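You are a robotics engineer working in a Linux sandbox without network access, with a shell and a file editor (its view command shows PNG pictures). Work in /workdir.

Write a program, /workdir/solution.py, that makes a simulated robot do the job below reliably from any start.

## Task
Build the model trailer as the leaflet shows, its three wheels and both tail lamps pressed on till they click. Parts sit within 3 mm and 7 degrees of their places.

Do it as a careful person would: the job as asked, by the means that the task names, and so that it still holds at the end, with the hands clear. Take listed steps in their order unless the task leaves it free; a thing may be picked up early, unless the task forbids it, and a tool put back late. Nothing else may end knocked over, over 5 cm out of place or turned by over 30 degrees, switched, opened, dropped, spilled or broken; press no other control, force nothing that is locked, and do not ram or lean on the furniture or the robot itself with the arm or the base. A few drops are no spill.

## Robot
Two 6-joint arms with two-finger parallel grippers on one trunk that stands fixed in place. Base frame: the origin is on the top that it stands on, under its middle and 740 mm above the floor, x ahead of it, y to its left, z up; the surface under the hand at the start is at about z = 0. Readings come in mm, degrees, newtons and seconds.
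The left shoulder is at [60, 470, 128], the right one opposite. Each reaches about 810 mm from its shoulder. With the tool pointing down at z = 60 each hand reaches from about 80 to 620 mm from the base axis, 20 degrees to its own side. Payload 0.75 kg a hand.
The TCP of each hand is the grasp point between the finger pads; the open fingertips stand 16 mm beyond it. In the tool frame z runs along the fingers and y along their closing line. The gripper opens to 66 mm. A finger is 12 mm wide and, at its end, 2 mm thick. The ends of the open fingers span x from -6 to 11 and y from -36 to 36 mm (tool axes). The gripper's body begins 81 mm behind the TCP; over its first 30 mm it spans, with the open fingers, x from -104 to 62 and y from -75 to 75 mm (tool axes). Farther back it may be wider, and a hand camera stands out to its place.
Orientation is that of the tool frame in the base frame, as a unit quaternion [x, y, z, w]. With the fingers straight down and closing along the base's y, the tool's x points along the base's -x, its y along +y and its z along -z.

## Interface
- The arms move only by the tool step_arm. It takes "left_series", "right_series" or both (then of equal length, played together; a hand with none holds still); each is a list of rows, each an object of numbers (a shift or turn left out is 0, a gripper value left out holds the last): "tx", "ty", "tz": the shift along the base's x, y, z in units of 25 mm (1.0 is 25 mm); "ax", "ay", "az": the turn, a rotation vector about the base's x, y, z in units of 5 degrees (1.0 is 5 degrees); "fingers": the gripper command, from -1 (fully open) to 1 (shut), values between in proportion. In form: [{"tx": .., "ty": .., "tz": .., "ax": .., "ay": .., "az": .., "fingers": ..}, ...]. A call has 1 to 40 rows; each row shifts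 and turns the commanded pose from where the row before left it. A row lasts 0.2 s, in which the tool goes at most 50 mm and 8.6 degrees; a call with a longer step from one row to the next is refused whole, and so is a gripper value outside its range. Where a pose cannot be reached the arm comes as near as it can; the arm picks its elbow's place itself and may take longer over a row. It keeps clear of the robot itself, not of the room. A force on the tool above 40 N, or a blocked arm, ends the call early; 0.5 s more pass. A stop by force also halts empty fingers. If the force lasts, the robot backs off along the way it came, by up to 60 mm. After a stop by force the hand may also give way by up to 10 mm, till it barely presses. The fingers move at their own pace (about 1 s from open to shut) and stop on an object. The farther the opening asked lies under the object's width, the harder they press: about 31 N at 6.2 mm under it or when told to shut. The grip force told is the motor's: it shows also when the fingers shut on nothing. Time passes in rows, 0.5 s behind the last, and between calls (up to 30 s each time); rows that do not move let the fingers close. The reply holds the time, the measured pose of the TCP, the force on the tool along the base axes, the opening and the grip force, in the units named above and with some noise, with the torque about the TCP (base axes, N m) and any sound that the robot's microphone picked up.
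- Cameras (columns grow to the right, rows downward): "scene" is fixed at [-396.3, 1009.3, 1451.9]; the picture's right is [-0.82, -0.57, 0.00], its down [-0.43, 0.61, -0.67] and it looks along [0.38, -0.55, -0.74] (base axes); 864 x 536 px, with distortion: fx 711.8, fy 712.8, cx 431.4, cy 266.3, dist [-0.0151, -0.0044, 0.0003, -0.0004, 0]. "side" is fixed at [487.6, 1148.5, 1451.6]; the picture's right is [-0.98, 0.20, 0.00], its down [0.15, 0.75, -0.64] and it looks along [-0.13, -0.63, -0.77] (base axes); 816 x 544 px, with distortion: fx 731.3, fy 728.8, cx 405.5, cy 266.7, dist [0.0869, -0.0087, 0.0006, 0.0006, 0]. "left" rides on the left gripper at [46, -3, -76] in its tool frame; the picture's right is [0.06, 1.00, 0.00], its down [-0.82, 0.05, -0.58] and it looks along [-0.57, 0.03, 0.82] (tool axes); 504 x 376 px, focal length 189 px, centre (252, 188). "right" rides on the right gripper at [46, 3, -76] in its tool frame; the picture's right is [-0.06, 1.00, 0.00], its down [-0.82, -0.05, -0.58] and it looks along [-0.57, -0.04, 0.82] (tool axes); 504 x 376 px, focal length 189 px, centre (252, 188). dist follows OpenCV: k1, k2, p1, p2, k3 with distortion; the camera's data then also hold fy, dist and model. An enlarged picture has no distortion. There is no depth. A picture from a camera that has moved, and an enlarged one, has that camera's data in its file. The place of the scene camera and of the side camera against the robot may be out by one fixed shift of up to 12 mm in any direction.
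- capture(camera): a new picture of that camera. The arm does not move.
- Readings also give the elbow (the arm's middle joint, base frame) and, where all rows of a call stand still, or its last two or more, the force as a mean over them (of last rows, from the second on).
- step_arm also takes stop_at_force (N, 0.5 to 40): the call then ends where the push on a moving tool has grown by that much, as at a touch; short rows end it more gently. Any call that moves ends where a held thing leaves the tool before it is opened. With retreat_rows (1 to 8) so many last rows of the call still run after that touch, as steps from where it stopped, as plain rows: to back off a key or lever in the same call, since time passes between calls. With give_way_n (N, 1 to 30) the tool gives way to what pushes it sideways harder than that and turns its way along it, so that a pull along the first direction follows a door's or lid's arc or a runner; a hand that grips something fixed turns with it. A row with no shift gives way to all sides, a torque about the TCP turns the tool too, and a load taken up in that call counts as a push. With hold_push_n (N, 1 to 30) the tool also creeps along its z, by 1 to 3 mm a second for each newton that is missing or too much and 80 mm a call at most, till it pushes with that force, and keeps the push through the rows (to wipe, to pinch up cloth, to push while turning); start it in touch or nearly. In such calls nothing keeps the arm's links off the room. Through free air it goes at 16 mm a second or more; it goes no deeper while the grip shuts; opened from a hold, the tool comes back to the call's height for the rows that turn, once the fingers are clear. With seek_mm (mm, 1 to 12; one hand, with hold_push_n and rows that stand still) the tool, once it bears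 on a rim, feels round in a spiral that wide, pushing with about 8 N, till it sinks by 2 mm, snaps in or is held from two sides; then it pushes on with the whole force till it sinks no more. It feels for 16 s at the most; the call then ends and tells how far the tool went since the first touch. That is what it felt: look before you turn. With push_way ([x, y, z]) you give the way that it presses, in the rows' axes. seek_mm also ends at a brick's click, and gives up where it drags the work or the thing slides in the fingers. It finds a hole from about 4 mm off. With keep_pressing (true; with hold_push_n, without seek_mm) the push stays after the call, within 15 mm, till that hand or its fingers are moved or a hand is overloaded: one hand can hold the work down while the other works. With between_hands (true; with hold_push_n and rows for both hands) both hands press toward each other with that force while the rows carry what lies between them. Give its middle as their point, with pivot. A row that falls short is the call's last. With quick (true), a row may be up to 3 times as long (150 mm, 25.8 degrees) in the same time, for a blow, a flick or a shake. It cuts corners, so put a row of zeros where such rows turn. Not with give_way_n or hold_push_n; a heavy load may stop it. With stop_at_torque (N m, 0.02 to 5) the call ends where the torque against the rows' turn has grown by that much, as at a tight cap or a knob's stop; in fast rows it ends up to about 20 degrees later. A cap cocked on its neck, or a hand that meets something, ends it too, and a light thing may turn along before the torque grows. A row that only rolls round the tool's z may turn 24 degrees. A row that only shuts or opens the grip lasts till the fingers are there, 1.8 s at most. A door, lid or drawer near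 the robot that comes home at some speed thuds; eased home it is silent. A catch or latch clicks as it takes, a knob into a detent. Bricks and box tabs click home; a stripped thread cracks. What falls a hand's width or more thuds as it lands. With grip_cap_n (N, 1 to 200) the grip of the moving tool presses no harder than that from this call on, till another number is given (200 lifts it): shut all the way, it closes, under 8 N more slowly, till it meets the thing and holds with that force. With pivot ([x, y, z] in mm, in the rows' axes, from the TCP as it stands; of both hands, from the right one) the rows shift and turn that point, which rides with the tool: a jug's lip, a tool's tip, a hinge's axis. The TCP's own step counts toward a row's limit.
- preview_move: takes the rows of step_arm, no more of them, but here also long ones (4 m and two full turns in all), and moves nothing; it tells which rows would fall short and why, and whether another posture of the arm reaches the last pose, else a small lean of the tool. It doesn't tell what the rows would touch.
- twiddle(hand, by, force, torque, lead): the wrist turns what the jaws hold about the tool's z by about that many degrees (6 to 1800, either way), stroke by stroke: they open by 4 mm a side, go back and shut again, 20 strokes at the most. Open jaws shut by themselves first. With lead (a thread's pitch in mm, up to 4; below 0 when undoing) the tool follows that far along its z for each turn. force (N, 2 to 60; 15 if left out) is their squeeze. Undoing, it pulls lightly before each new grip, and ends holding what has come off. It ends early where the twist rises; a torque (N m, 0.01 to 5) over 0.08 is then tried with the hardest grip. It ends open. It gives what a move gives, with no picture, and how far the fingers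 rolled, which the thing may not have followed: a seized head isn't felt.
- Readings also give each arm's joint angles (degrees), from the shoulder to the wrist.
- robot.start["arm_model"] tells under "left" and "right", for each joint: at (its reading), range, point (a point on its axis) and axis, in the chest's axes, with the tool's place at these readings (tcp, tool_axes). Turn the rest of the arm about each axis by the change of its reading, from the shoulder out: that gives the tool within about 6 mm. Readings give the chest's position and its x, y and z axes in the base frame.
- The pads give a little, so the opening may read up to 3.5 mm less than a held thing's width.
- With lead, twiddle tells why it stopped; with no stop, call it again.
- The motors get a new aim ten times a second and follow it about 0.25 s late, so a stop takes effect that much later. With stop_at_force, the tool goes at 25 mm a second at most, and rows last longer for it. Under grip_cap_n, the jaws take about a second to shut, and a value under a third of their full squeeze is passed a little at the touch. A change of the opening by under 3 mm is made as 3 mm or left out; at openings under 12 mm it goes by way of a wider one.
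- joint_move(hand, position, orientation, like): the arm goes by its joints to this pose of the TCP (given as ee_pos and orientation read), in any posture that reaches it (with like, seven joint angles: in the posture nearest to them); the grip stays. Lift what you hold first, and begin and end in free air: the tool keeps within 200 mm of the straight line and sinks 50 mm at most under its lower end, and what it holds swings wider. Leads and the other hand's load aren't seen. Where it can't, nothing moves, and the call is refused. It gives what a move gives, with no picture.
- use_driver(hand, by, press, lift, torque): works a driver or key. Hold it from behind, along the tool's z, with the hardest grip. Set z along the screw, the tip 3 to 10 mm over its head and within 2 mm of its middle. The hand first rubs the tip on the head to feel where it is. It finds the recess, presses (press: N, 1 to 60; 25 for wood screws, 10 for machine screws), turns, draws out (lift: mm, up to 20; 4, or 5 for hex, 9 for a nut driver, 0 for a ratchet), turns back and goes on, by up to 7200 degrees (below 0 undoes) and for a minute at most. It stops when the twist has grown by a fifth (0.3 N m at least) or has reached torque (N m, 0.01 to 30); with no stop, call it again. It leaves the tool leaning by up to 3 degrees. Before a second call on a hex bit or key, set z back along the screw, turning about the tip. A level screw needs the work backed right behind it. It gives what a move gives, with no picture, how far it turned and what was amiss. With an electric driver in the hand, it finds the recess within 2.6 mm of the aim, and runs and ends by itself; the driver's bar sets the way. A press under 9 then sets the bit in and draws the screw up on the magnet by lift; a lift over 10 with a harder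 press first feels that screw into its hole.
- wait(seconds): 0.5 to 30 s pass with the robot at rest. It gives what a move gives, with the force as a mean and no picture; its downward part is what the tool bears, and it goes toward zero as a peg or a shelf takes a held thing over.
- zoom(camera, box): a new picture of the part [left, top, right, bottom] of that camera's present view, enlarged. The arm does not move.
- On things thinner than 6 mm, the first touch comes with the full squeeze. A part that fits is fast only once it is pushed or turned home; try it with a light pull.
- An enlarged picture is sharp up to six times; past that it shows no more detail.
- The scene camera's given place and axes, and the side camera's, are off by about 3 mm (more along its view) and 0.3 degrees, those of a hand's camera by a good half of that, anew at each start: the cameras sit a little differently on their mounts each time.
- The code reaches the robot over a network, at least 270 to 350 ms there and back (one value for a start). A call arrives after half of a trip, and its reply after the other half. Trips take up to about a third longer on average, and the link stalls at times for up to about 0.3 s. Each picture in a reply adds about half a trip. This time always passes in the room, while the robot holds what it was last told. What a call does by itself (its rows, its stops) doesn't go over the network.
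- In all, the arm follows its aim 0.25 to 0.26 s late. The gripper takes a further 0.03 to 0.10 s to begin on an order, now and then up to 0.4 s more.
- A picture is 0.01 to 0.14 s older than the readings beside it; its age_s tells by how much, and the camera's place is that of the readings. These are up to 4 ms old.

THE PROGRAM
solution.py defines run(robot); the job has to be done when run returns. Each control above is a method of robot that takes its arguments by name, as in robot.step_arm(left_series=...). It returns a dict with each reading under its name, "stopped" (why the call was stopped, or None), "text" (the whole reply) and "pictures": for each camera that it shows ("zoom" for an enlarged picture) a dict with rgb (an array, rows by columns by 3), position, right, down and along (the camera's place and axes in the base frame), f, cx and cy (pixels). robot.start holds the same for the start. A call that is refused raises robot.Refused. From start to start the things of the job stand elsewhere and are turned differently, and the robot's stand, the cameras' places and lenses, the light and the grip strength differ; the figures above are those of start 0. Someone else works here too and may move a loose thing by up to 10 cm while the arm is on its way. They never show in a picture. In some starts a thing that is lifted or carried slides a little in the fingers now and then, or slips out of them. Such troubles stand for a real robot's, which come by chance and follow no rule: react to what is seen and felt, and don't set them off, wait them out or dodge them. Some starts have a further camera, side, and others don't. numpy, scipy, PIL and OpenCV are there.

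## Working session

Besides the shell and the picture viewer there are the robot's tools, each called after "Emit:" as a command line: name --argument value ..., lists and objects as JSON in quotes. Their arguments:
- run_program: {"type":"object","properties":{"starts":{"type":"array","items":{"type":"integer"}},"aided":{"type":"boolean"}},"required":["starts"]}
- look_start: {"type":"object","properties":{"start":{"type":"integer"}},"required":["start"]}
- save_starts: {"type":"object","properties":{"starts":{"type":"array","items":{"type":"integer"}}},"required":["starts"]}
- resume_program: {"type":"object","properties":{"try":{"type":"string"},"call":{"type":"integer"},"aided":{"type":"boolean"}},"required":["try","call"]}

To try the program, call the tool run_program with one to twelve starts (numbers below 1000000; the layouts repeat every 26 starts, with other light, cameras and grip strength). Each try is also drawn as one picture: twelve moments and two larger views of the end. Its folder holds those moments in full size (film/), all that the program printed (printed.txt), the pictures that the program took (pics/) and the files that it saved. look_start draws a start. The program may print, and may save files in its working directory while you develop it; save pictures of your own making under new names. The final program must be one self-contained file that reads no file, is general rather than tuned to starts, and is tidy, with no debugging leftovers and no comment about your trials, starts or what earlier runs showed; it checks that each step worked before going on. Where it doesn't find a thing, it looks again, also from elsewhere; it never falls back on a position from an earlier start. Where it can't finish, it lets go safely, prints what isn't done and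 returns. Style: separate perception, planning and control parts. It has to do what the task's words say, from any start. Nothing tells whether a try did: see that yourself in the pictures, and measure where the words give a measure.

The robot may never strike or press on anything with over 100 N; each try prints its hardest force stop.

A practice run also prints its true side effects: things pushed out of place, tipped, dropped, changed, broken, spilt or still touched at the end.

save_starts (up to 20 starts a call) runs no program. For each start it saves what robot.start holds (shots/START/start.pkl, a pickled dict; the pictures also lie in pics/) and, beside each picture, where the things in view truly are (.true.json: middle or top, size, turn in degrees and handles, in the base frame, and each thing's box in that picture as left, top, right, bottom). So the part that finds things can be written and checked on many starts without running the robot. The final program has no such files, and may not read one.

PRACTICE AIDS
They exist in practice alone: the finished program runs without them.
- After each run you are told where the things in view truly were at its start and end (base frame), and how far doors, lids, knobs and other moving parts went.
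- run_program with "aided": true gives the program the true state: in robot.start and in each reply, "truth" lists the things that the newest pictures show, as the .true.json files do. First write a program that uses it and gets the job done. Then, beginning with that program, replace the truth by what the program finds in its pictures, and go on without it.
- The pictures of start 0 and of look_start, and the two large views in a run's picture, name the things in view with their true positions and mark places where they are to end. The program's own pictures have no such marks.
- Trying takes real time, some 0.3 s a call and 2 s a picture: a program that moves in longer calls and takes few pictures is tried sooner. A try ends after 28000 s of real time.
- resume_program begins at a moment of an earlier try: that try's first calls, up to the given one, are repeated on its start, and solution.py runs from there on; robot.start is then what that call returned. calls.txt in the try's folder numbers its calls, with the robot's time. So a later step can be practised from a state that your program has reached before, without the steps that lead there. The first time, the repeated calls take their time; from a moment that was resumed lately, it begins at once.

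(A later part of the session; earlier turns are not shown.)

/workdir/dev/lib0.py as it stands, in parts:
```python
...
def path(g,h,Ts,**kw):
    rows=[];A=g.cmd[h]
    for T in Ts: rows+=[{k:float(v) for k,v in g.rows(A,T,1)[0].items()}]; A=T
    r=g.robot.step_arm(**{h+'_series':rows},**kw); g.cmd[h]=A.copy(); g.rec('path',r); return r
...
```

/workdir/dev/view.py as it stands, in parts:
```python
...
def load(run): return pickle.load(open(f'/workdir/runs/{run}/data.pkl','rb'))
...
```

```bash
cd /workdir && cat src/12_models.py src/20_vision.py
```

```text
def mirrors(sx=(1, -1), sy=(1, -1)):
    return [np.diag([a, b, 1., 1.]) for a in sx for b in sy]


DECK = 47.
G = dict(deck=47., deck0=41., xf=-114., xr=96., w=48., post=79., pin=91., cheek=64.5, cheeky=32.5, slot=2.5,
         fo_x=25.5, fo_y=17.5, fi_x=22.5, fi_y=14.5, fz=52., hx=-100., hy=30., ho_x=10., ho_y=17.5, hi_x=7.5, hi_y=15., hz=57.,
         bo=13., bi=10.5, bz=59., ax=8., az=28., ay=55., ah=7., bx=39., bw=6., by=74., bz0=40., bz1=44., py=64.5, pz=54., pr=2.5,
         lx=89., ly=36., lw=2., ll=4., lz=53., dw=6., dz0=33., dz1=43., dx=-191., sx=-143., sw=8., sz0=32., sz1=48., ring=3.8, ringi=2.8,
         gx=68., px=75., pyy=43., pw=5., legx=84., legf=-100., legy=40., jx=-176., foot=6., legr=2.5, footz=2.)


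def chassis_shape(g=G):
    s = Shape(2.5)
    D = g['deck']
    s.box((g['xf'], -g['w'], g['deck0']), (g['xr'], g['w'], D), 0.7)
    for y in range(-30, 31, 10):
        s.line((-68, y, D + 0.1), (68, y, D + 0.1), Z, Z, kind=GROOVE)
    s.pocket((g['fo_x'], g['fo_y']), (g['fi_x'], g['fi_y']), D, g['fz'])
    for M in mirrors():
        px, py, w, sl = g['px'], g['pyy'], g['pw'], g['slot']
        s.box((px - w, py - w, D), (px + w, py + w, g['post']), 0.5, "-x -y", M)
        for a, b in ((-w, -sl), (sl, w)):
            s.box((g['cheek'], py + a, D), (px - w, py + b, g['post']), 0.4, "+x", M)
            s.box((px + a, g['cheeky'], D), (px + b, py - w, g['post']), 0.4, "+y", M)
        s.rod(g['pr'], g['post'], g['pin'] - 1, M @ shift(px, py))
        B = shift(g['ax']) @ M
        s.box((g['bx'] - g['bw'], g['w'], g['bz0']), (g['bx'] + g['bw'], g['by'], g['bz1']), 0.6, "-y", B)
        s.rod(g['pr'], g['bz1'], g['pz'] - 1, B @ shift(g['bx'], g['py']))
    for M in mirrors(sx=(1,)):
        s.pocket((g['ho_x'], g['ho_y']), (g['hi_x'], g['hi_y']), D, g['hz'], M @ shift(g['hx'], g['hy']))
        h = g['ah']
        s.box((g['ax'] - h, 0, g['az'] - h), (g['ax'] + h, g['ay'], g['az'] + h), 1.2, "-y", M)
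        for r in ('ring', 'ringi'):
            s.ring(g[r], g['ay'] + 0.2, kind=PAINT, T=M @ shift(g['ax'], 0, g['az']) @ rot_x(-90))
        s.box((g['lx'] - g['lw'], g['ly'] - g['ll'], D), (g['lx'] + g['lw'], g['ly'] + g['ll'], g['lz']), 0.5, "", M)
        for x in (g['legx'], g['legf']):
            s.rod(g['legr'], 2, g['deck0'], M @ shift(x, g['legy']))
            s.ring(g['foot'], g['footz'], T=M @ shift(x, g['legy']))
    b = g['bo']
    s.box_edges((-b, -b, D), (b, b, g['bz']), 1.0, "-y +y", shift(g['hx']))
    s.ring(g['bi'], g['bz'], 1, -1, 0.3, T=shift(g['hx']))
    s.block((-b, -b, D), (b, b, g['bz'] - 0.3), shift(g['hx']))
    s.box((g['dx'], -g['dw'], g['dz0']), (g['xf'], g['dw'], g['dz1']), 1., "+x -x")
    s.box((g['sx'] - g['sw'], -g['sw'], g['sz0']), (g['sx'] + g['sw'], g['sw'], g['sz1']), 1.2)
    for r in ('ring', 'ringi'):
        s.ring(g[r], g['sz1'] + 0.2, kind=PAINT, T=shift(g['sx']))
    s.ring(g['foot'], g['footz'], T=shift(g['jx']))
    s.block((-210, -6, 33), (-191, 6, 52))
    return s


def finger_shape(side):
    """One finger in the tool frame, with its tip on the middle plane."""
    s = Shape(1.5)
    M = np.diag([1., side, 1., 1.])
    faces = [((1, 0, 0.245), (7.5, 0, 16)), ((-1, 0, 0.39), (-2.5, 0, 16)),
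             ((0, -1, -0.09), (0, 0, 16)), ((0, 1, 0.47), (0, 1.5, 16))]
    s.solid([unit(n) for n, _ in faces] + [Z], [(-FAR, unit(n) @ p) for n, p in faces] + [(-60, 16)], M)
    s.block((-20, 6, -56), (28, 26, -42), M)
    return s


FINGERS = {side: finger_shape(side) for side in (1, -1)}


# =============================================================================
# Perception: fitting shapes to the edges in pictures
# =============================================================================

class View:
    """A picture with its camera; T is the camera's pose in the frame that poses are fitted in."""

    def __init__(self, picture, T=None):
        self.rgb = np.asarray(picture["rgb"])
        self.height, self.width = self.rgb.shape[:2]
        self.f = float(picture["f"])
        self.focal = np.array([self.f, picture.get("fy", self.f)])
        self.centre = np.array([picture["cx"], picture["cy"]]) - 0.5
        self.dist = list(picture.get("dist", (0, 0)))[:2]
        axes = np.array([picture[k] for k in ("right", "down", "along")]).T
        self.given = pose(Rotation.from_matrix(axes).as_matrix(), picture["position"])
        self.T = self.given if T is None else T
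        self.tones = cv2.GaussianBlur(100 * np.log(self.rgb.astype(np.float32) + 25), (0, 0), 0.7)

    def project(self, points):
        local = (np.asarray(points, float) - self.T[:3, 3]) @ self.T[:3, :3]
        plane = local[..., :2] / np.maximum(local[..., 2:], 1e-3)
        if self.dist[0]:
            r2 = np.minimum((plane ** 2).sum(-1, keepdims=True), 1)
            plane = plane * (1 + self.dist[0] * r2 + self.dist[1] * r2 ** 2)
        return self.centre + self.focal * plane

    def ray(self, pixels):
        plane = (np.asarray(pixels, float) - self.centre) / self.focal
        plane = plane / (1 + self.dist[0] * (plane ** 2).sum(-1, keepdims=True))
        return np.concatenate([plane, np.ones_like(plane[..., :1])], -1) @ self.T[:3, :3].T

    def on_level(self, pixels, z):
        rays = self.ray(pixels)
        return self.T[:3, 3] + rays * (z - self.T[2, 3]) / np.minimum(rays[..., 2:], -1e-3)

    def shows(self, pixels, margin=3):
        return ((pixels > margin) & (pixels < np.array([self.width, self.height]) - 1 - margin)).all(-1)


def sample(image, pixels):
    """The image at an array (n, m, 2) of pixel places."""
    return cv2.remap(image, pixels.astype(np.float32), None, cv2.INTER_LINEAR, borderMode=cv2.BORDER_REPLICATE)


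class Outline:
    """The edge points of a shape that one view should show, in the shape's own frame."""

    def __init__(self, shape, T, view, screens=(), most=900):
        eye = apply(inv(T), view.T[:3, 3])
        rows, places, out, crease = shape.outline(eye)
        keep = np.flatnonzero(view.shows(view.project(apply(T, places))))
        for other, U, grow in screens:
            to_other = inv(U) @ T
            keep = keep[~other.hides(apply(to_other, eye), apply(to_other, places[keep]), grow)]
        keep = keep[np.linspace(0, len(keep) - 1, min(len(keep), most)).astype(int)]
        keep = keep[~shape.hides(eye, places[keep] + 0.6 * unit(eye - places[keep]), -0.35)]
        self.view = view
        self.places, self.out, self.crease = places[keep], out[keep], crease[keep]
        edges = shape.edges[rows[keep]]
        self.rows = rows[keep]
        self.tangents, self.kinds, self.weights = edges[:, 3:6], edges[:, 13], edges[:, 14]

    def pixels(self, T):
        """Where the points lie in the picture, and the outward normals there."""
        project = self.view.project
        pixels = project(apply(T, self.places))
        along = unit(project(apply(T, self.places + 0.1 * self.tangents)) - pixels)
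        normals = along[:, ::-1] * (1, -1)
        outward = project(apply(T, self.places + 0.1 * self.out)) - pixels
        normals[(normals * outward).sum(1) < 0] *= -1
        return pixels, normals

    def measure(self, T, reach):
        """Finds the few best edges within reach (pixels) across each point."""
        self.origin, self.normals = pixels, normals = self.pixels(T)
        steps = np.arange(-int(reach) - 3, int(reach) + 4)
        line = pixels[:, None] + steps[:, None] * normals[:, None]
        side = 1.5 * normals[:, None, ::-1] * (1, -1)
        before, middle, after = (sample(self.view.tones, line + k * side) for k in (-1, 0, 1))
        profile = (before + middle + after) / 3
        across = np.sqrt(((profile[:, 3:-1] - profile[:, 1:-3]) ** 2).mean(2)) / 2
        lengthwise = np.sqrt(((after - before)[:, 2:-2] ** 2).mean(2)) / 3
        response = across - 0.7 * lengthwise
        grey = profile.mean(2)
        valley = (np.minimum(grey[:, 4:], grey[:, :-4]) + (grey[:, 4:] + grey[:, :-4]) / 2) / 2 - grey[:, 2:-2]
        grooves = self.kinds == GROOVE
        response[grooves] = 0.6 * valley[grooves]
        left, mid, right = response[:, :-2], response[:, 1:-1], response[:, 2:]
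        peaks = np.where((mid >= left) & (mid > right), mid, 0)
        best = np.argsort(-peaks, axis=1)[:, :4]
        fine = np.clip((left - right) / (2 * np.minimum(left + right - 2 * mid, -1e-6)), -0.5, 0.5)
        self.offsets = steps[3:-3][best] + np.take_along_axis(fine, best, 1)
        strength = np.maximum(np.take_along_axis(peaks, best, 1), 0)
        self.merits = strength ** 2 / (strength ** 2 + 1.5 ** 2) * np.sqrt(strength / (strength[:, :1] + 1e-6))

    def match(self, T, spread):
        """For each point: how far off its likeliest edge lies, and how much that counts."""
        moved = ((self.view.project(apply(T, self.places)) - self.origin) * self.normals).sum(1)
        errors = self.offsets - moved[:, None]
        odds = self.merits * np.exp(-0.5 * (errors / spread) ** 2)
        total = odds.sum(1)
        return (odds * errors).sum(1) / (total + 1e-9), total / (total + 0.25) * 1.25

    def slopes(self, T):
        """Pixels across each point per mm of shift and per degree of turn of the shape."""
        camera = self.view.T
        world = apply(T, self.places)
        local = (world - camera[:3, 3]) @ camera[:3, :3]
        depth = local[:, 2:]
        pull = np.hstack([self.normals, -(self.normals * local[:, :2]).sum(1, keepdims=True) / depth])
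        pull = (pull * self.view.f / depth) @ camera[:3, :3].T
        return np.hstack([pull, np.cross(world - T[:3, 3], pull) * RAD])


class Fit:
    """A fitted pose, the share of its visible edges that were found, and its certainty."""

    def __init__(self, T, support=0., count=0, information=np.zeros((6, 6)), outlines=()):
        self.T, self.support, self.count = T, support, count
        self.information, self.outlines = information, outlines


def certainty(mm, degrees, axes=np.eye(4)):
    """The information matrix of a pose that may be off by so much along and about these axes."""
    sigma = np.concatenate([np.broadcast_to(mm, 3), np.broadcast_to(degrees, 3)]).astype(float)
    R = np.kron(np.eye(2), axes[:3, :3])
    return R @ np.diag(sigma ** -2) @ R.T


def fit_shape(shape, start, views, prior, reach=2., screens=(), anchor=None):
    """Moves a shape from start onto the edges that lie within reach (mm) in the views.
    prior is the certainty that holds it to the anchor pose (by default to start)."""
    T = start
    anchor = start if anchor is None else anchor
    result = Fit(start)
    for mm in [reach, 0.4 * reach, 0.4] if reach > 2.2 else [reach, 0.4]:
        outlines = [o for o in (Outline(shape, T, view, screens) for view in views) if len(o.places) > 3]
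        if not outlines:
            return Fit(start)
        spans = []
        for o in outlines:
            distance = np.median((apply(T, o.places) - o.view.T[:3, 3]) @ o.view.T[:3, 2])
            scale = o.view.f / distance
            spans.append((max(1.2, 0.6 * mm * scale), max(0.7, 0.15 * scale)))
            o.measure(T, min(40, 2.2 * spans[-1][0] + 1))
        for stage in np.linspace(0, 1, 6):
            information, pull, found, weight = np.zeros((6, 6)), np.zeros(6), 0., 0.
            for o, (wide, narrow) in zip(outlines, spans):
                spread = max(narrow, wide * 0.4 ** stage)
                errors, trust = o.match(T, spread)
                slopes = o.slopes(T)
                weighted = slopes.T * (trust * o.weights / (2 * spread) ** 2)
                information += weighted @ slopes
                pull += weighted @ errors
                counts = o.weights * np.where(o.crease & (o.kinds == CORNER), 0.3, 1)
                found += trust @ counts
                weight += counts.sum()
            T = nudged(T, np.linalg.solve(information + prior, pull + prior @ difference(T, anchor)))
        result = Fit(T, found / weight, sum(len(o.places) for o in outlines), information, outlines)
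    return result


def edge_maps(view, blur):
    """For eight directions, how near (within blur pixels) each pixel is to an edge across it."""
    shrink = min(1., 1.5 / blur)
    tones = view.tones
    if shrink < 1:
        tones = cv2.resize(tones, None, fx=shrink, fy=shrink, interpolation=cv2.INTER_AREA)
    gx, gy = (cv2.Sobel(tones, cv2.CV_32F, *order, scale=1 / 8) for order in ((1, 0), (0, 1)))
    third = np.full((1, 3), 1 / 3, np.float32)
    xx, xy, yy = (cv2.transform(m, third) for m in (gx * gx, gx * gy, gy * gy))
    maps = []
    for angle in np.arange(8) * np.pi / 8:
        c, s = float(np.cos(angle)), float(np.sin(angle))
        power = np.maximum(c * c * xx + 2 * c * s * xy + s * s * yy, 0)
        clean = power / (power + 12 * np.maximum(xx + yy - power, 0) + 6)
        near = cv2.GaussianBlur(clean, (0, 0), 0.8)
        maps.append(near - 0.5 * cv2.blur(clean, (13, 13)))
    return np.stack(maps), shrink


def search_shape(shape, poses, view, shifts, blur, screens=(), best=3, most=250):
    """Tries each pose at each shift (mm) against the view; gives the best few with their scores."""
    maps, shrink = edge_maps(view, blur)
    found = []
    for T in poses:
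        outline = Outline(shape, T, view, screens, most)
        if len(outline.places) < 8:
            continue
        normals = outline.pixels(T)[1]
        bins = np.round(np.arctan2(normals[:, 1], normals[:, 0]) * 8 / np.pi).astype(int) % 8
        pixels = view.project(apply(T, outline.places) + shifts[:, None])
        inside = view.shows(pixels, 1 / shrink)
        cells = np.where(inside[..., None], (pixels + 0.5) * shrink, 0).astype(int)
        weights = outline.weights * np.where(outline.crease, 0.3, 1)
        scores = (maps[bins, cells[..., 1], cells[..., 0]] * inside) @ weights / weights.sum()
        found += [(scores[k], shift(*shifts[k]) @ T) for k in np.argsort(-scores)[:best]]
    return sorted(found, key=lambda f: -f[0])[:best]


def grid(reach, step, axes=(X, Y)):
    """Shifts on a square grid, within reach of no shift."""
    ticks = np.arange(-int(reach / step), int(reach / step) + 1) * step
    cells = np.array(list(itertools.product(ticks, repeat=len(axes)))) @ np.array(axes)
    return cells[np.linalg.norm(cells, axis=1) <= reach + 1e-6]
```

```bash
cd /workdir && cat dev/lib0.py dev/view.py dev/dv.py; cat /tmp/pm.py; python -c "
import pickle;print(pickle.load(open('/tmp/g.pkl','rb')))"
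```

```text
import numpy as np, pickle, time
from scipy.spatial.transform import Rotation as Rot
D=np.pi/180
def rx(a): c,s=np.cos(a*D),np.sin(a*D); return np.array([[1,0,0],[0,c,-s],[0,s,c]])
def ry(a): c,s=np.cos(a*D),np.sin(a*D); return np.array([[c,0,s],[0,1,0],[-s,0,c]])
def rz(a): c,s=np.cos(a*D),np.sin(a*D); return np.array([[c,-s,0],[s,c,0],[0,0,1]])
def pose(R=None,p=(0,0,0)):
    T=np.eye(4)
    if R is not None: T[:3,:3]=R
    T[:3,3]=p; return T
DOWN=np.diag([-1.,1,-1])
SIDE={'left':1,'right':-1}
def fk(h,q):
    m=-SIDE[h]
    R=rz(m*q[0])@ry(q[1]); p=np.array([60,470*SIDE[h],128.])+R@[59.55,0,300]
    R=R@ry(q[2]); p=p+R@[0,0,300]
    R=R@rz(m*q[3])@ry(q[4])@rz(m*q[5])
    return pose(R,p+R@[0,0,199.7])
def ik(h,T):
    m=-SIDE[h]
    w=T[:3,3]-199.7*T[:3,2]-[60,470*SIDE[h],128]
    a=np.arctan2(w[1],w[0])/D; r=np.hypot(w[0],w[1]); d=np.hypot(r,w[2])
    L=np.hypot(59.55,300); b=np.arctan2(59.55,300)/D
    e=np.arccos(np.clip((d*d-L*L-9e4)/(600*L),-1,1))
    q2=np.arctan2(r,w[2])/D-np.arctan2(300*np.sin(e),L+300*np.cos(e))/D-b
    q3=e/D+b
    M=(rz(a)@ry(q2+q3)).T@T[:3,:3]
    q5=np.arccos(np.clip(M[2,2],-1,1))/D; q4=np.arctan2(M[1,2],M[0,2])/D; q6=np.arctan2(M[2,1],-M[2,0])/D
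    return np.array([m*a,q2,q3,m*q4,q5,m*q6])
def readpose(r,h): return pose(Rot.from_quat(r[h+'_orientation']).as_matrix(),r[h+'_ee_pos'])
class Rig:
    def __init__(s,robot):
        s.robot=robot; s.r=robot.start; s.cmd={h:readpose(s.r,h) for h in SIDE}; s.log=[]; s.pics={}
        s.t0=time.time()
    def rec(s,kind,r):
        s.log.append((kind,{h:s.cmd[h].copy() for h in SIDE},{k:v for k,v in r.items() if k!='pictures'}))
        if 'left_ee_pos' in r: s.r=r
    def rows(s,A,B,n):
        dp=(B[:3,3]-A[:3,3])/n/25; w=Rot.from_matrix(B[:3,:3]@A[:3,:3].T).as_rotvec(degrees=True)/n/5
        return [dict(tx=dp[0],ty=dp[1],tz=dp[2],ax=w[0],ay=w[1],az=w[2]) for _ in range(n)]
    def move(s,left=None,right=None,step=35,fingers=None,**kw):
        G={h:T for h,T in(('left',left),('right',right)) if T is not None}
        n=1
        for h,T in G.items():
            n=max(n,int(np.ceil(np.linalg.norm(T[:3,3]-s.cmd[h][:3,3])/step)),int(np.ceil(Rot.from_matrix(T[:3,:3]@s.cmd[h][:3,:3].T).magnitude()/D/8)))
        a={h+'_series':[{k:float(v) for k,v in r.items()} for r in s.rows(s.cmd[h],T,n)] for h,T in G.items()}
        if fingers is not None:
            for v in a.values(): v[0]['fingers']=fingers
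        r=s.robot.step_arm(**a,**kw)
        for h,T in G.items(): s.cmd[h]=T.copy()
        s.rec('move',r)
        if r['stopped']: print('STOP',r['stopped'])
        return r
    def grip(s,h,f,**kw):
        r=s.robot.step_arm(**{h+'_series':[{'fingers':float(f)}]},**kw); s.rec('grip',r); return r
    def pic(s,name,cam,box=None):
        r=s.robot.capture(camera=cam) if box is None else s.robot.zoom(camera=cam,box=[float(b) for b in box])
        p=dict(r['pictures'][cam if box is None else 'zoom']); p['cam']=cam
        p['read']={k:v for k,v in s.r.items() if k not in('pictures','text')}
        p['keys']=list(r.keys()); p['box']=box; p['truth']=r.get('truth')
        s.pics[name]=p; return p
    def save(s):
        pickle.dump((s.log,s.pics),open('data.pkl','wb'))
def proj(p,X):
    d=np.asarray(X,float)-p['position']; z=d@p['along']
    return np.stack([p['cx']+p['f']*(d@p['right'])/z,p['cy']+p.get('fy',p['f'])*(d@p['down'])/z],-1)
def jac(h,q):
    T=fk(h,q); J=np.zeros((6,6))
    for j in range(6):
        d=np.array(q,float); d[j]+=0.01; U=fk(h,d)
        J[:3,j]=(U[:3,3]-T[:3,3])*100; J[3:,j]=Rot.from_matrix(U[:3,:3]@T[:3,:3].T).as_rotvec(degrees=True)*100
    return J
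def tau(r,h):
    q=ik(h,readpose(r,h)); J=jac(h,q)
    return J[:3].T@np.array(r.get(h+'_mean force',r[h+'_contact_force']))/D/1000+J[3:].T@np.array(r[h+'_wrist_torque'])
def path(g,h,Ts,**kw):
    rows=[];A=g.cmd[h]
    for T in Ts: rows+=[{k:float(v) for k,v in g.rows(A,T,1)[0].items()}]; A=T
    r=g.robot.step_arm(**{h+'_series':rows},**kw); g.cmd[h]=A.copy(); g.rec('path',r); return r
def jm(g,h,T):
    try:
        r=g.robot.joint_move(hand=h,position=T[:3,3].tolist(),orientation=Rot.from_matrix(T[:3,:3]).as_quat().tolist())
    except g.robot.Refused as e:
        open('out.txt','a').write(f'refused {h} {T[:3,3]} {e}\n'); return None
    g.cmd[h]=T.copy(); g.rec('jm',r)
    if r['stopped']: open('out.txt','a').write(f"stop {r['stopped']}\n")
    return r
def aimed(h,X,dist,tilt=0,roll=0,lean=0):
    # tool pose whose camera sees X at distance dist, a bit above the fingertips
    a=np.degrees(np.arctan2(X[1]-470*SIDE[h],X[0]-60))
    R=rz(a)@ry(-tilt)@rx(lean)@rz(roll)@DOWN
    d=R@[-np.sin(15*D),0,np.cos(15*D)]
    return pose(R,np.array(X)-dist*d-R@[46,0,-76])
import sys,pickle,numpy as np,cv2
def load(run): return pickle.load(open(f'/workdir/runs/{run}/data.pkl','rb'))
def bright(im,g=0.65): return (255*(im/255.)**g).astype(np.uint8)
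def sheet(ims,out,cols=2,w=None,labels=None):
    if w: ims=[cv2.resize(i,(w,int(i.shape[0]*w/i.shape[1])),interpolation=cv2.INTER_AREA if w<i.shape[1] else cv2.INTER_CUBIC) for i in ims]
    H=max(i.shape[0] for i in ims); W=max(i.shape[1] for i in ims); rows=-(-len(ims)//cols)
    S=np.zeros((rows*H,cols*W,3),np.uint8)
    for k,i in enumerate(ims):
        y,x=k//cols*H,k%cols*W; S[y:y+i.shape[0],x:x+i.shape[1]]=i
        if labels: cv2.putText(S,str(labels[k]),(x+4,y+14),0,0.5,(255,255,0),1)
    cv2.imwrite(out,S[...,::-1])
if __name__=='__main__':
    ims=[];L=[]
    for a in sys.argv[2:]:
        r,n=a.split(':'); P=load(r)[1]
        for k in n.split(','): ims.append(bright(P[k]['rgb'])); L.append(k)
    sheet(ims,'/tmp/v.png',int(sys.argv[1]),labels=L)
import os
os.environ['OMP_NUM_THREADS']=os.environ['OPENBLAS_NUM_THREADS']='1'
import sys,glob,pickle,time; sys.path.insert(0,'/workdir/dev')
for _f in sorted(glob.glob('/workdir/src/*.py')): exec(compile(open(_f).read(),_f,'exec'))
from view import load,bright,sheet
np.set_printoptions(precision=2,suppress=True,linewidth=200)
def draw(view,items,scale=1,screens=(),im=None):
    if im is None:
        im=bright(view.rgb).copy()
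        if scale!=1: im=cv2.resize(im,None,fx=scale,fy=scale,interpolation=cv2.INTER_CUBIC)
    for shape,T in items:
        o=Outline(shape,T,view,[s for s in screens if s[0] is not shape])
        if len(o.places)==0: continue
        o.measure(T,4); e,t=o.match(T,1.0)
        for p,w in zip((o.origin+0.5)*scale-0.5,t):
            cv2.circle(im,(int(p[0]*16),int(p[1]*16)),16,(0,255,0) if w>0.5 else (255,0,0),-1,cv2.LINE_AA,4)
    return im
def readpose(r,h): return pose(Rotation.from_quat(r[h+'_orientation']).as_matrix(),r[h+'_ee_pos'])
def truth_chassis(truth):
    t=[t for t in truth if 'chassis' in t['name']][0]
    return shift(*t['centre'][:2])@rot_z(t['yaw'])@shift(57)
def bundle(build,g,free,obs,rounds=(2.,1.2,0.8,0.5,0.35,0.3,0.3),prior=certainty(20,5),psig=1.):
    """obs: list of [T,views,screens]; refines parameters g[free] and the poses"""
    g=dict(g)
    for mm in rounds:
        S=build(g); D=[]
        for k in free:
            for e in(1e-3,-1e-3):
                S2=build({**g,k:g[k]+e})
                if S2.edges.shape==S.edges.shape: break
            D.append(((S2.edges[:,:3]-S.edges[:,:3])/e,(S2.edges[:,12]-S.edges[:,12])/e))
        DP=np.array([d[0] for d in D]); DR=np.array([d[1] for d in D])
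        H=np.eye(len(free))/psig**2; b=np.zeros(len(free))
        for ob in obs:
            pr=ob[3] if len(ob)>3 else prior
            f=fit_shape(S,ob[0],ob[1],pr,0.6,ob[2],anchor=ob[4] if len(ob)>4 else None); T=ob[0]=f.T
            A=np.zeros((6+len(free),)*2); a=np.zeros(6+len(free)); A[:6,:6]=pr
            if len(ob)>4: a[:6]=pr@difference(T,ob[4])
            for o in f.outlines:
                sc=o.view.f/np.median((apply(T,o.places)-o.view.T[:3,3])@o.view.T[:3,2]); sp=max(0.7,mm*0.6*sc)
                o.measure(T,2.2*sp+1); e,t=o.match(T,sp); J=o.slopes(T); pl=J[:,:3]@T[:3,:3]
                Jp=((DP[:,o.rows]+DR[:,o.rows,None]*o.out)*pl).sum(2).T
                J=np.hstack([J,Jp]); W=J.T*(t*o.weights/(2*sp)**2); A+=W@J; a+=W@e
            K=np.linalg.solve(A[:6,:6],np.c_[A[:6,6:],a[:6]])
            H+=A[6:,6:]-A[6:,:6]@K[:,:-1]; b+=a[6:]-A[6:,:6]@K[:,-1]
        d=np.linalg.solve(H,b)
        for k,x in zip(free,d): g[k]+=x
    sd=np.sqrt(np.diag(np.linalg.inv(H)))
    print(', '.join(f'{k}={g[k]:.2f}'+('?' if s>0.15 else '') for k,s in zip(free,sd)))
    return g
def wheel(g):
    s=Shape(1.5)
    s.rod(g['R'],-g['h'],g['h'],weight=0.5); s.drum(g['r']+1,-g['H'],g['H'])
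    for f in(1,-1):
        s.ring(g['Rm'],f*g['hm'],f,1,0.5,weight=0.5)
    s.ring(g['rimo'],g['H']+0.1,1,kind=PAINT); s.ring(g['rimi'],-g['H']-0.1,-1,kind=PAINT)
    s.rod(g['sr'],-20,-10); s.ring(g['sr'],-g['sl'],-1,1,0.5)
    return s
def mud(g):
    s=Shape(1.5); w=g['w']
    for M in mirrors(sy=(1,)):
        s.box((g['x1'],-w,0),(46,w,g['t']),0.2,'-x',M)
        s.ring(g['hr'],g['t'],1,-1,0.1,T=M@shift(g['hx']))
        a=np.array([g['x0'],0,g['H']]); b=np.array([g['x1'],0,g['z1']]); d=unit(b-a)
        U=M@pose(np.c_[d,Y,np.cross(d,Y)],a)
        s.box((0,-w,-g['ts']),(norm(b-a),w,0),0.1,'-x +x',U)
        s.line(a-w*Y,a+w*Y,Z,np.cross(d,Y),T=M)
    s.box((-g['x0'],-w,g['H']-g['tt']),(g['x0'],w,g['H']),0.1,'-x +x')
    return s
def plain(g):
    s=Shape(1.2); s.box((-g['x'],-g['y'],0),(g['x'],g['y'],g['z']),g['r']); 
    s.bounds[:,:3,0]+=g['r']*0.3; s.bounds[:,:3,1]-=g['r']*0.3
    return s
def can(g):
    s=plain(g); s.box((-g['hx'],-g['hy'],g['h0']),(g['hx'],g['hy'],g['h1']),0.7,weight=0.5); return s
def bottle(g):
    s=Shape(1.2); s.rod(10,1,g['z']); s.ring(10,0,-1,1,g['r0']); s.ring(10,g['top'],1,1,g['r1']); s.rod(g['vr'],33,37); s.ring(g['vr'],g['vz'],1,1,0.3); s.drum(7,0,g['top']-2); return s
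def rack(g):
    s=Shape(2.5); H=g['H']
    for M in mirrors():
        s.box((75-g['c'],43-g['c'],0),(75+g['c'],43+g['c'],g['Hc']),0.7,'-x -y',M)
        s.ring(g['hr'],g['Hc'],1,-1,0.2,T=M@shift(75,43))
        s.box((g['a0'],g['b0'],H),(g['a1'],g['b1'],g['L']),0.5,'',M,0.5); s.box((g['c0'],g['d0'],H),(g['c1'],g['d1'],g['L']),0.5,'',M,0.5)
    w=g['w']
    for M in mirrors(sx=(1,)): s.box((-69,43-w,0),(69,43+w,H),0.8,'-x +x',M)
    for x in(-75,-g['x'],0,g['x'],75): s.box((x-w,-38,0),(x+w,38,H),0.8,'-y +y')
    return s
{'deck': 47.0, 'deck0': np.float64(41.020182810765306), 'xf': np.float64(-113.99180792216127), 'xr': np.float64(96.07092764148194), 'w': np.float64(47.991060436632345), 'post': np.float64(78.93231777981694), 'pin': np.float64(90.99999999999656), 'cheek': np.float64(64.05711948650575), 'cheeky': np.float64(32.066740934175385), 'slot': np.float64(2.3567451425581836), 'fo_x': np.float64(25.531016480614387), 'fo_y': np.float64(17.545246808160865), 'fi_x': np.float64(22.51986207762045), 'fi_y': np.float64(14.486143328885706), 'fz': np.float64(52.89919315580947), 'hx': np.float64(-98.9897897497126), 'hy': np.float64(30.498702489613883), 'ho_x': np.float64(10.531276922580606), 'ho_y': np.float64(17.519215888787354), 'hi_x': np.float64(7.4721720432337735), 'hi_y': np.float64(14.94125842399279), 'hz': np.float64(56.904212450753164), 'bo': np.float64(13.057405676853138), 'bi': np.float64(10.30059356802587), 'bz': np.float64(56.869845807790476), 'ax': np.float64(7.987726879574417), 'az': np.float64(28.098545936447426), 'ay': np.float64(53.78806887165778), 'ah': np.float64(7.030757226611883), 'bx': np.float64(38.99144056291364), 'bw': np.float64(6.063572589132388), 'by': np.float64(74.02598774013308), 'bz0': np.float64(41.250542603999115), 'bz1': np.float64(44.846322607975516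), 'py': np.float64(64.08677959528461), 'pz': np.float64(54.00000000000095), 'pr': np.float64(2.371679230077285), 'lx': np.float64(89.01021489091136), 'ly': np.float64(35.99488818356547), 'lw': np.float64(1.9250098316641224), 'll': np.float64(3.907155631119845), 'lz': np.float64(54.92699169970377), 'dw': np.float64(6.06703696310224), 'dz0': np.float64(35.09848807168736), 'dz1': np.float64(44.78850824122085), 'dx': np.float64(-190.9999999999965), 'sx': np.float64(-144.00388680817696), 'sw': np.float64(7.962725737990355), 'sz0': np.float64(30.793713987099146), 'sz1': np.float64(46.65167352505154), 'ring': np.float64(3.092212215359906), 'ringi': np.float64(3.1527956526459735), 'gx': 68.0, 'px': 75.0, 'pyy': np.float64(42.98430149300119), 'pw': np.float64(4.975495257948497), 'legx': np.float64(82.02324573600073), 'legf': np.float64(-99.97255310802372), 'legy': np.float64(34.02554355326708), 'jx': np.float64(-178.02842934010306), 'foot': np.float64(6.09218670601008), 'legr': np.float64(2.465748779853977), 'footz': np.float64(2.003453980467216)}
```

View /workdir/start0/pics/000_scene.png

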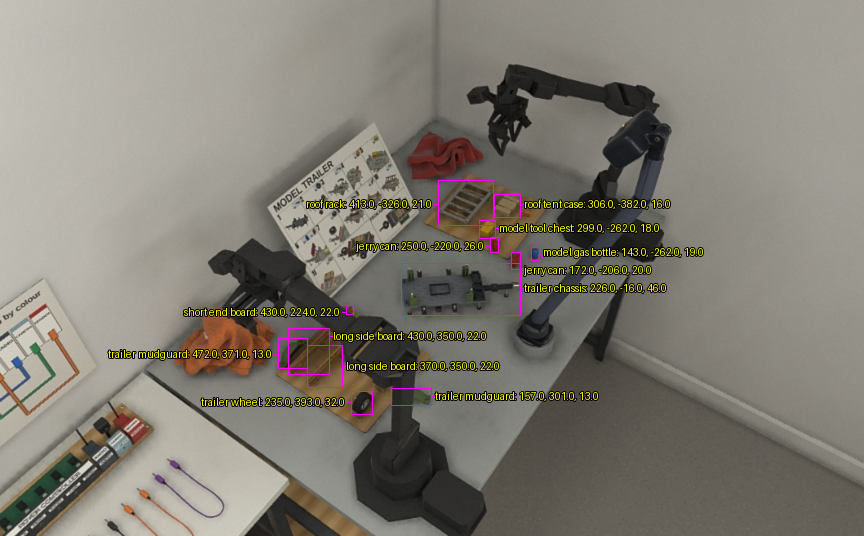

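```bash
cd /workdir && cat src/00_head.py src/10_shape.py; ls runs; ls pics; python - <<'E'
import sys; sys.path.insert(0,'dev')
from view import *
for r in ['008_start4','004_start4']:
    P=load(r)[1]; print(r,list(P))
E
```

```text
"""Builds the model trailer with two soft arms, guided by their hand cameras.

The file has five parts: geometry, the shapes of the things, perception, control
of the arms, and planning with the steps of the leaflet. Lengths are in mm and
angles in degrees; a pose is a 4 x 4 matrix.
"""
import itertools

import cv2
import numpy as np
from scipy.spatial.transform import Rotation

cv2.setNumThreads(1)

# =============================================================================
# Geometry
# =============================================================================

RAD = np.pi / 180
X, Y, Z = np.eye(3)


def unit(v):
    v = np.asarray(v, float)
    return v / np.maximum(np.linalg.norm(v, axis=-1, keepdims=True), 1e-12)


def norm(v):
    return float(np.linalg.norm(v))


def wrap(angle, period=360):
    return (angle + period / 2) % period - period / 2


def pose(rotation=None, position=(0, 0, 0)):
    T = np.eye(4)
    if rotation is not None:
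        T[:3, :3] = rotation
    T[:3, 3] = position
    return T


def shift(x=0., y=0., z=0.):
    return pose(None, (x, y, z))


def turn(rotvec):
    return pose(cv2.Rodrigues(np.asarray(rotvec, float) * RAD)[0])


def rot_x(angle):
    return turn(X * angle)


def rot_y(angle):
    return turn(Y * angle)


def rot_z(angle):
    return turn(Z * angle)


def inv(T):
    return pose(T[:3, :3].T, -T[:3, :3].T @ T[:3, 3])


def apply(T, points):
    return np.asarray(points, float) @ T[:3, :3].T + T[:3, 3]


def yaw_of(T):
    return np.arctan2(T[1, 0], T[0, 0]) / RAD


def angle_between(a, b):
    return np.arccos(np.clip(unit(a) @ unit(b), -1, 1)) / RAD


def nudged(T, step):
    """T shifted by step[:3] and turned about its own origin by step[3:] (outer axes)."""
    return pose(turn(step[3:])[:3, :3] @ T[:3, :3], T[:3, 3] + step[:3])


def difference(A, B):
    """The step that nudges pose A to pose B."""
    rotvec = Rotation.from_matrix(B[:3, :3] @ A[:3, :3].T).as_rotvec(degrees=True)
    return np.concatenate([B[:3, 3] - A[:3, 3], rotvec])


def aligning(a, b):
    """The shortest turn that takes direction a to direction b."""
    axis = np.cross(unit(a), unit(b))
    if norm(axis) < 1e-9:
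        axis = np.cross(a, X if abs(unit(a)[0]) < 0.9 else Y)
    return turn(unit(axis) * angle_between(a, b))


def level(T, z=0.):
    """T set upright on a surface at height z."""
    return shift(T[0, 3], T[1, 3], z) @ rot_z(yaw_of(T))


# =============================================================================
# Shapes: convex solids, which hide things and collide, and points on their edges
# =============================================================================

CORNER, LIMB, GROOVE, PAINT = range(4)
SLABS = 5
FAR = 1e4


class Shape:
    """A rigid thing. Each solid is the cut of five slabs; each edge point holds its
    place, its tangent, the normals of its two faces, its rounding and its kind."""

    def __init__(self, spacing=2., tint=None):
        self.spacing = spacing
        self.tint = tint
        self.edges = np.zeros((0, 15))
        self.normals = np.zeros((0, SLABS, 3))
        self.bounds = np.zeros((0, SLABS, 2))

    def solid(self, normals, bounds, T=np.eye(4)):
        spare = SLABS - len(normals)
        normals = np.array(list(normals) + [Z] * spare, float) @ T[:3, :3].T
        bounds = np.array(list(bounds) + [(-FAR, FAR)] * spare, float)
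        self.normals = np.concatenate([self.normals, [normals]])
        self.bounds = np.concatenate([self.bounds, [bounds + (normals @ T[:3, 3])[:, None]]])

    def points(self, places, tangents, faces_a, faces_b, rounding, kind, T, weight=1.):
        count = len(places)
        axes = [np.broadcast_to(v, (count, 3)) @ T[:3, :3].T for v in (tangents, faces_a, faces_b)]
        rows = np.hstack([apply(T, places), *axes, np.tile([rounding, kind, weight], (count, 1))])
        self.edges = np.vstack([self.edges, rows])

    def line(self, a, b, face_a, face_b, rounding=0., kind=CORNER, T=np.eye(4), weight=1.):
        a, b = np.array(a, float), np.array(b, float)
        count = max(1, int(round(norm(b - a) / self.spacing - 0.6)))
        places = a + (np.arange(count)[:, None] + 1) / (count + 1) * (b - a)
        if kind == CORNER:
            places = places - rounding * (np.array(face_a) + face_b)
        self.points(places, unit(b - a), face_a, face_b, rounding, kind, T, weight)

    def box_edges(self, lo, hi, rounding=0.5, skip="", T=np.eye(4), weight=1.):
        """The edges of a box, but for those of the faces named in skip, as in "-z +x"."""
        ends = np.array([lo, hi], float)
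        for along in range(3):
            i, j = (along + 1) % 3, (along + 2) % 3
            for si, sj in itertools.product((0, 1), repeat=2):
                if "-+"[si] + "xyz"[i] in skip or "-+"[sj] + "xyz"[j] in skip:
                    continue
                a, b = ends.copy()
                a[i] = b[i] = ends[si, i]
                a[j] = b[j] = ends[sj, j]
                self.line(a, b, np.eye(3)[i] * (2 * si - 1), np.eye(3)[j] * (2 * sj - 1),
                          rounding, T=T, weight=weight)

    def block(self, lo, hi, T=np.eye(4)):
        self.solid(np.eye(3), zip(lo, hi), T)

    def box(self, lo, hi, rounding=0.5, skip="", T=np.eye(4), weight=1.):
        self.block(lo, hi, T)
        self.box_edges(lo, hi, rounding, skip, T, weight)

    def pocket(self, outer, inner, z0, z1, T=np.eye(4)):
        """Four walls round a rectangle; outer and inner are half sizes."""
        (ox, oy), (ix, iy) = outer, inner
        self.box_edges((-ox, -oy, z0), (ox, oy, z1), 0.7, T=T)
        for half in (T, T @ rot_z(180)):
            self.block((ix, -oy, z0), (ox, oy, z1), half)
            self.block((-ox, iy, z0), (ox, oy, z1), half)
            for z, face, rounding in ((z1, Z, 0.5), (z0 + 0.1, -Z, 0.3)):
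                self.line((ix, -iy, z), (ix, iy, z), face, -X, rounding, T=half)
                self.line((-ix, iy, z), (ix, iy, z), face, -Y, rounding, T=half)

    def ring(self, radius, z, face=1, wall=1, rounding=0., kind=CORNER, T=np.eye(4), weight=1.):
        """A circle round z between a flat face (1 up, -1 down) and a wall (1 outer, -1 inner)."""
        count = max(10, int(2 * np.pi * radius / self.spacing))
        angles = np.arange(count) * 2 * np.pi / count
        out = np.stack([np.cos(angles), np.sin(angles), 0 * angles], 1)
        places = out * (radius - wall * rounding) + Z * (z - face * rounding)
        second = face * Z if kind == PAINT else wall * out
        self.points(places, np.cross(Z, out), face * Z, second, rounding, kind, T, weight)

    def drum(self, radius, z0, z1, T=np.eye(4)):
        sides = [rot_z(45 * k)[:3, 0] for k in range(4)]
        self.solid(sides + [Z], [(-0.93 * radius, 0.93 * radius)] * 4 + [(z0, z1)], T)

    def rod(self, radius, z0, z1, T=np.eye(4), weight=1.):
        """A cylinder round z, with its two outlines."""
        self.drum(radius, z0, z1, T)
        for a, b in ((z0, z1), (z1, z0)):
            self.line(Z * a, Z * b, X, Y, radius, LIMB, T, weight)

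    def add(self, other, T=np.eye(4), edges=True):
        R = T[:3, :3]
        for normals, bounds in zip(other.normals, other.bounds):
            self.solid(normals, bounds, T)
        if edges:
            e = other.edges
            moved = [apply(T, e[:, :3])] + [e[:, k:k + 3] @ R.T for k in (3, 6, 9)] + [e[:, 12:]]
            self.edges = np.vstack([self.edges, np.hstack(moved)])
        return self

    def outline(self, eye):
        """The edge points that face an eye: their rows, places and outward directions."""
        e = self.edges
        place, tangent, a, b, kind = e[:, :3], e[:, 3:6], e[:, 6:9], e[:, 9:12], e[:, 13]
        rounding = e[:, 12:13]
        to_eye = eye - place
        sight = unit(to_eye)
        see_a, see_b = (a * sight).sum(1) > 0.03, (b * sight).sum(1) > 0.03
        out = unit(np.cross(tangent, sight))
        limb = kind == LIMB
        out[~limb & ((out * (a + b)).sum(1) < 0)] *= -1
        across = to_eye - tangent * (to_eye * tangent).sum(1, keepdims=True)
        sine = np.minimum(rounding / np.linalg.norm(across, axis=1, keepdims=True), 0.9)
        grazing = np.sqrt(1 - sine ** 2) * out + sine * unit(across)
        crease = see_a & see_b & ~limb
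        places = place + rounding * np.where(crease[:, None], unit(a + b), grazing)
        rows = np.flatnonzero((see_a | see_b | limb) & (np.abs((tangent * sight).sum(1)) < 0.97))
        return rows, places[rows], out[rows], crease[rows]

    def hides(self, eye, points, grow=0., slack=0.4):
        """Whether a solid, grown by so much, lies between the eye and each point."""
        if not len(points) or not len(self.normals):
            return np.zeros(len(points), bool)
        rays = (points - eye).astype(np.float32)
        limit = 1 - slack / np.linalg.norm(rays, axis=1)
        enter = np.zeros((len(self.normals), len(rays)), np.float32)
        leave = np.tile(limit, (len(self.normals), 1))
        for k in range(SLABS):
            normals = self.normals[:, k]
            rate = normals.astype(np.float32) @ rays.T
            rate[np.abs(rate) < 1e-6] = 1e-6
            lo, hi = ((self.bounds[:, k, side] + g - normals @ eye).astype(np.float32)[:, None] / rate
                      for side, g in ((0, -grow), (1, grow)))
            enter = np.maximum(enter, np.minimum(lo, hi))
            leave = np.minimum(leave, np.maximum(lo, hi))
        return (enter < leave).any(0)

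    def clearance(self, points):
        """About how far each point lies outside the shape; below 0 inside."""
        along = np.einsum("mkc,nc->nmk", self.normals, points)
        return np.maximum(self.bounds[..., 0] - along, along - self.bounds[..., 1]).max(2).min(1)


002_start0
003_start0
004_start19
004_start3
004_start4
004_start8
005_start3
006_start3
007_start4
008_start15
008_start4
008_start7
008_start4 ['trailerwheel0', 'trailerwheel1', 'trailerwheel2', 'trailermudguard0', 'trailermudguard1', 'trailermudguard2', 'sideboard0', 'sideboard1', 'sideboard2', 'endboard0', 'endboard1', 'endboard2', 'leftC0', 'leftC1', 'leftC2', 'leftC3', 'leftC4', 'leftC5', 'leftC6', 'leftC7', 'leftS0', 'leftS1', 'leftS2', 'leftS3', 'leftS4', 'leftS5', 'leftS6', 'leftS7', 'leftS8', 'leftS9', 'leftS10', 'leftS11', 'leftS12', 'leftS13', 'leftS14', 'leftS15', 'leftF0', 'leftFz0', 'leftF1', 'leftFz1', 'leftF2', 'leftFz2', 'leftF3', 'leftFz3', 'jerrycan0', 'jerrycan1', 'jerrycan2', 'gasbottle0', 'gasbottle1', 'gasbottle2', 'toolchest0', 'toolchest1', 'toolchest2', 'tentcase0', 'tentcase1', 'tentcase2', 'roofrack0', 'roofrack1', 'roofrack2', 'lamp0', 'lamp1', 'lamp2', 'rightC0', 'rightC1', 'rightC2', 'rightC3', 'rightC4', 'rightC5', 'rightC6', 'rightC7', 'rightS0', 'rightS1', 'rightS2', 'rightS3', 'rightS4', 'rightS5', 'rightS6', 'rightS7', 'rightS8', 'rightS9', 'rightS10', 'rightS11', 'rightS12', 'rightS13', 'rightS14', 'rightS15', 'rightF0', 'rightFz0', 'rightF1', 'rightFz1', 'rightF2', 'rightFz2', 'rightF3', 'rightFz3']
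004_start4 ['scenechA', 'scenechB', 'scenerack', 'scenesmall', 'scenewheel', 'sidechA', 'sidechB', 'siderack', 'sidesmall', 'sidewheel', 'r0', 'r0z']
```

```bash
cd /workdir && cp /tmp/pm.py /tmp/g.pkl dev/ && python dev/view.py 3 008_start4:trailerwheel0,trailerwheel1,trailerwheel2,leftC0,leftC3,rightC2,lamp0,lamp1,sideboard1
```

```text
(no output)
```

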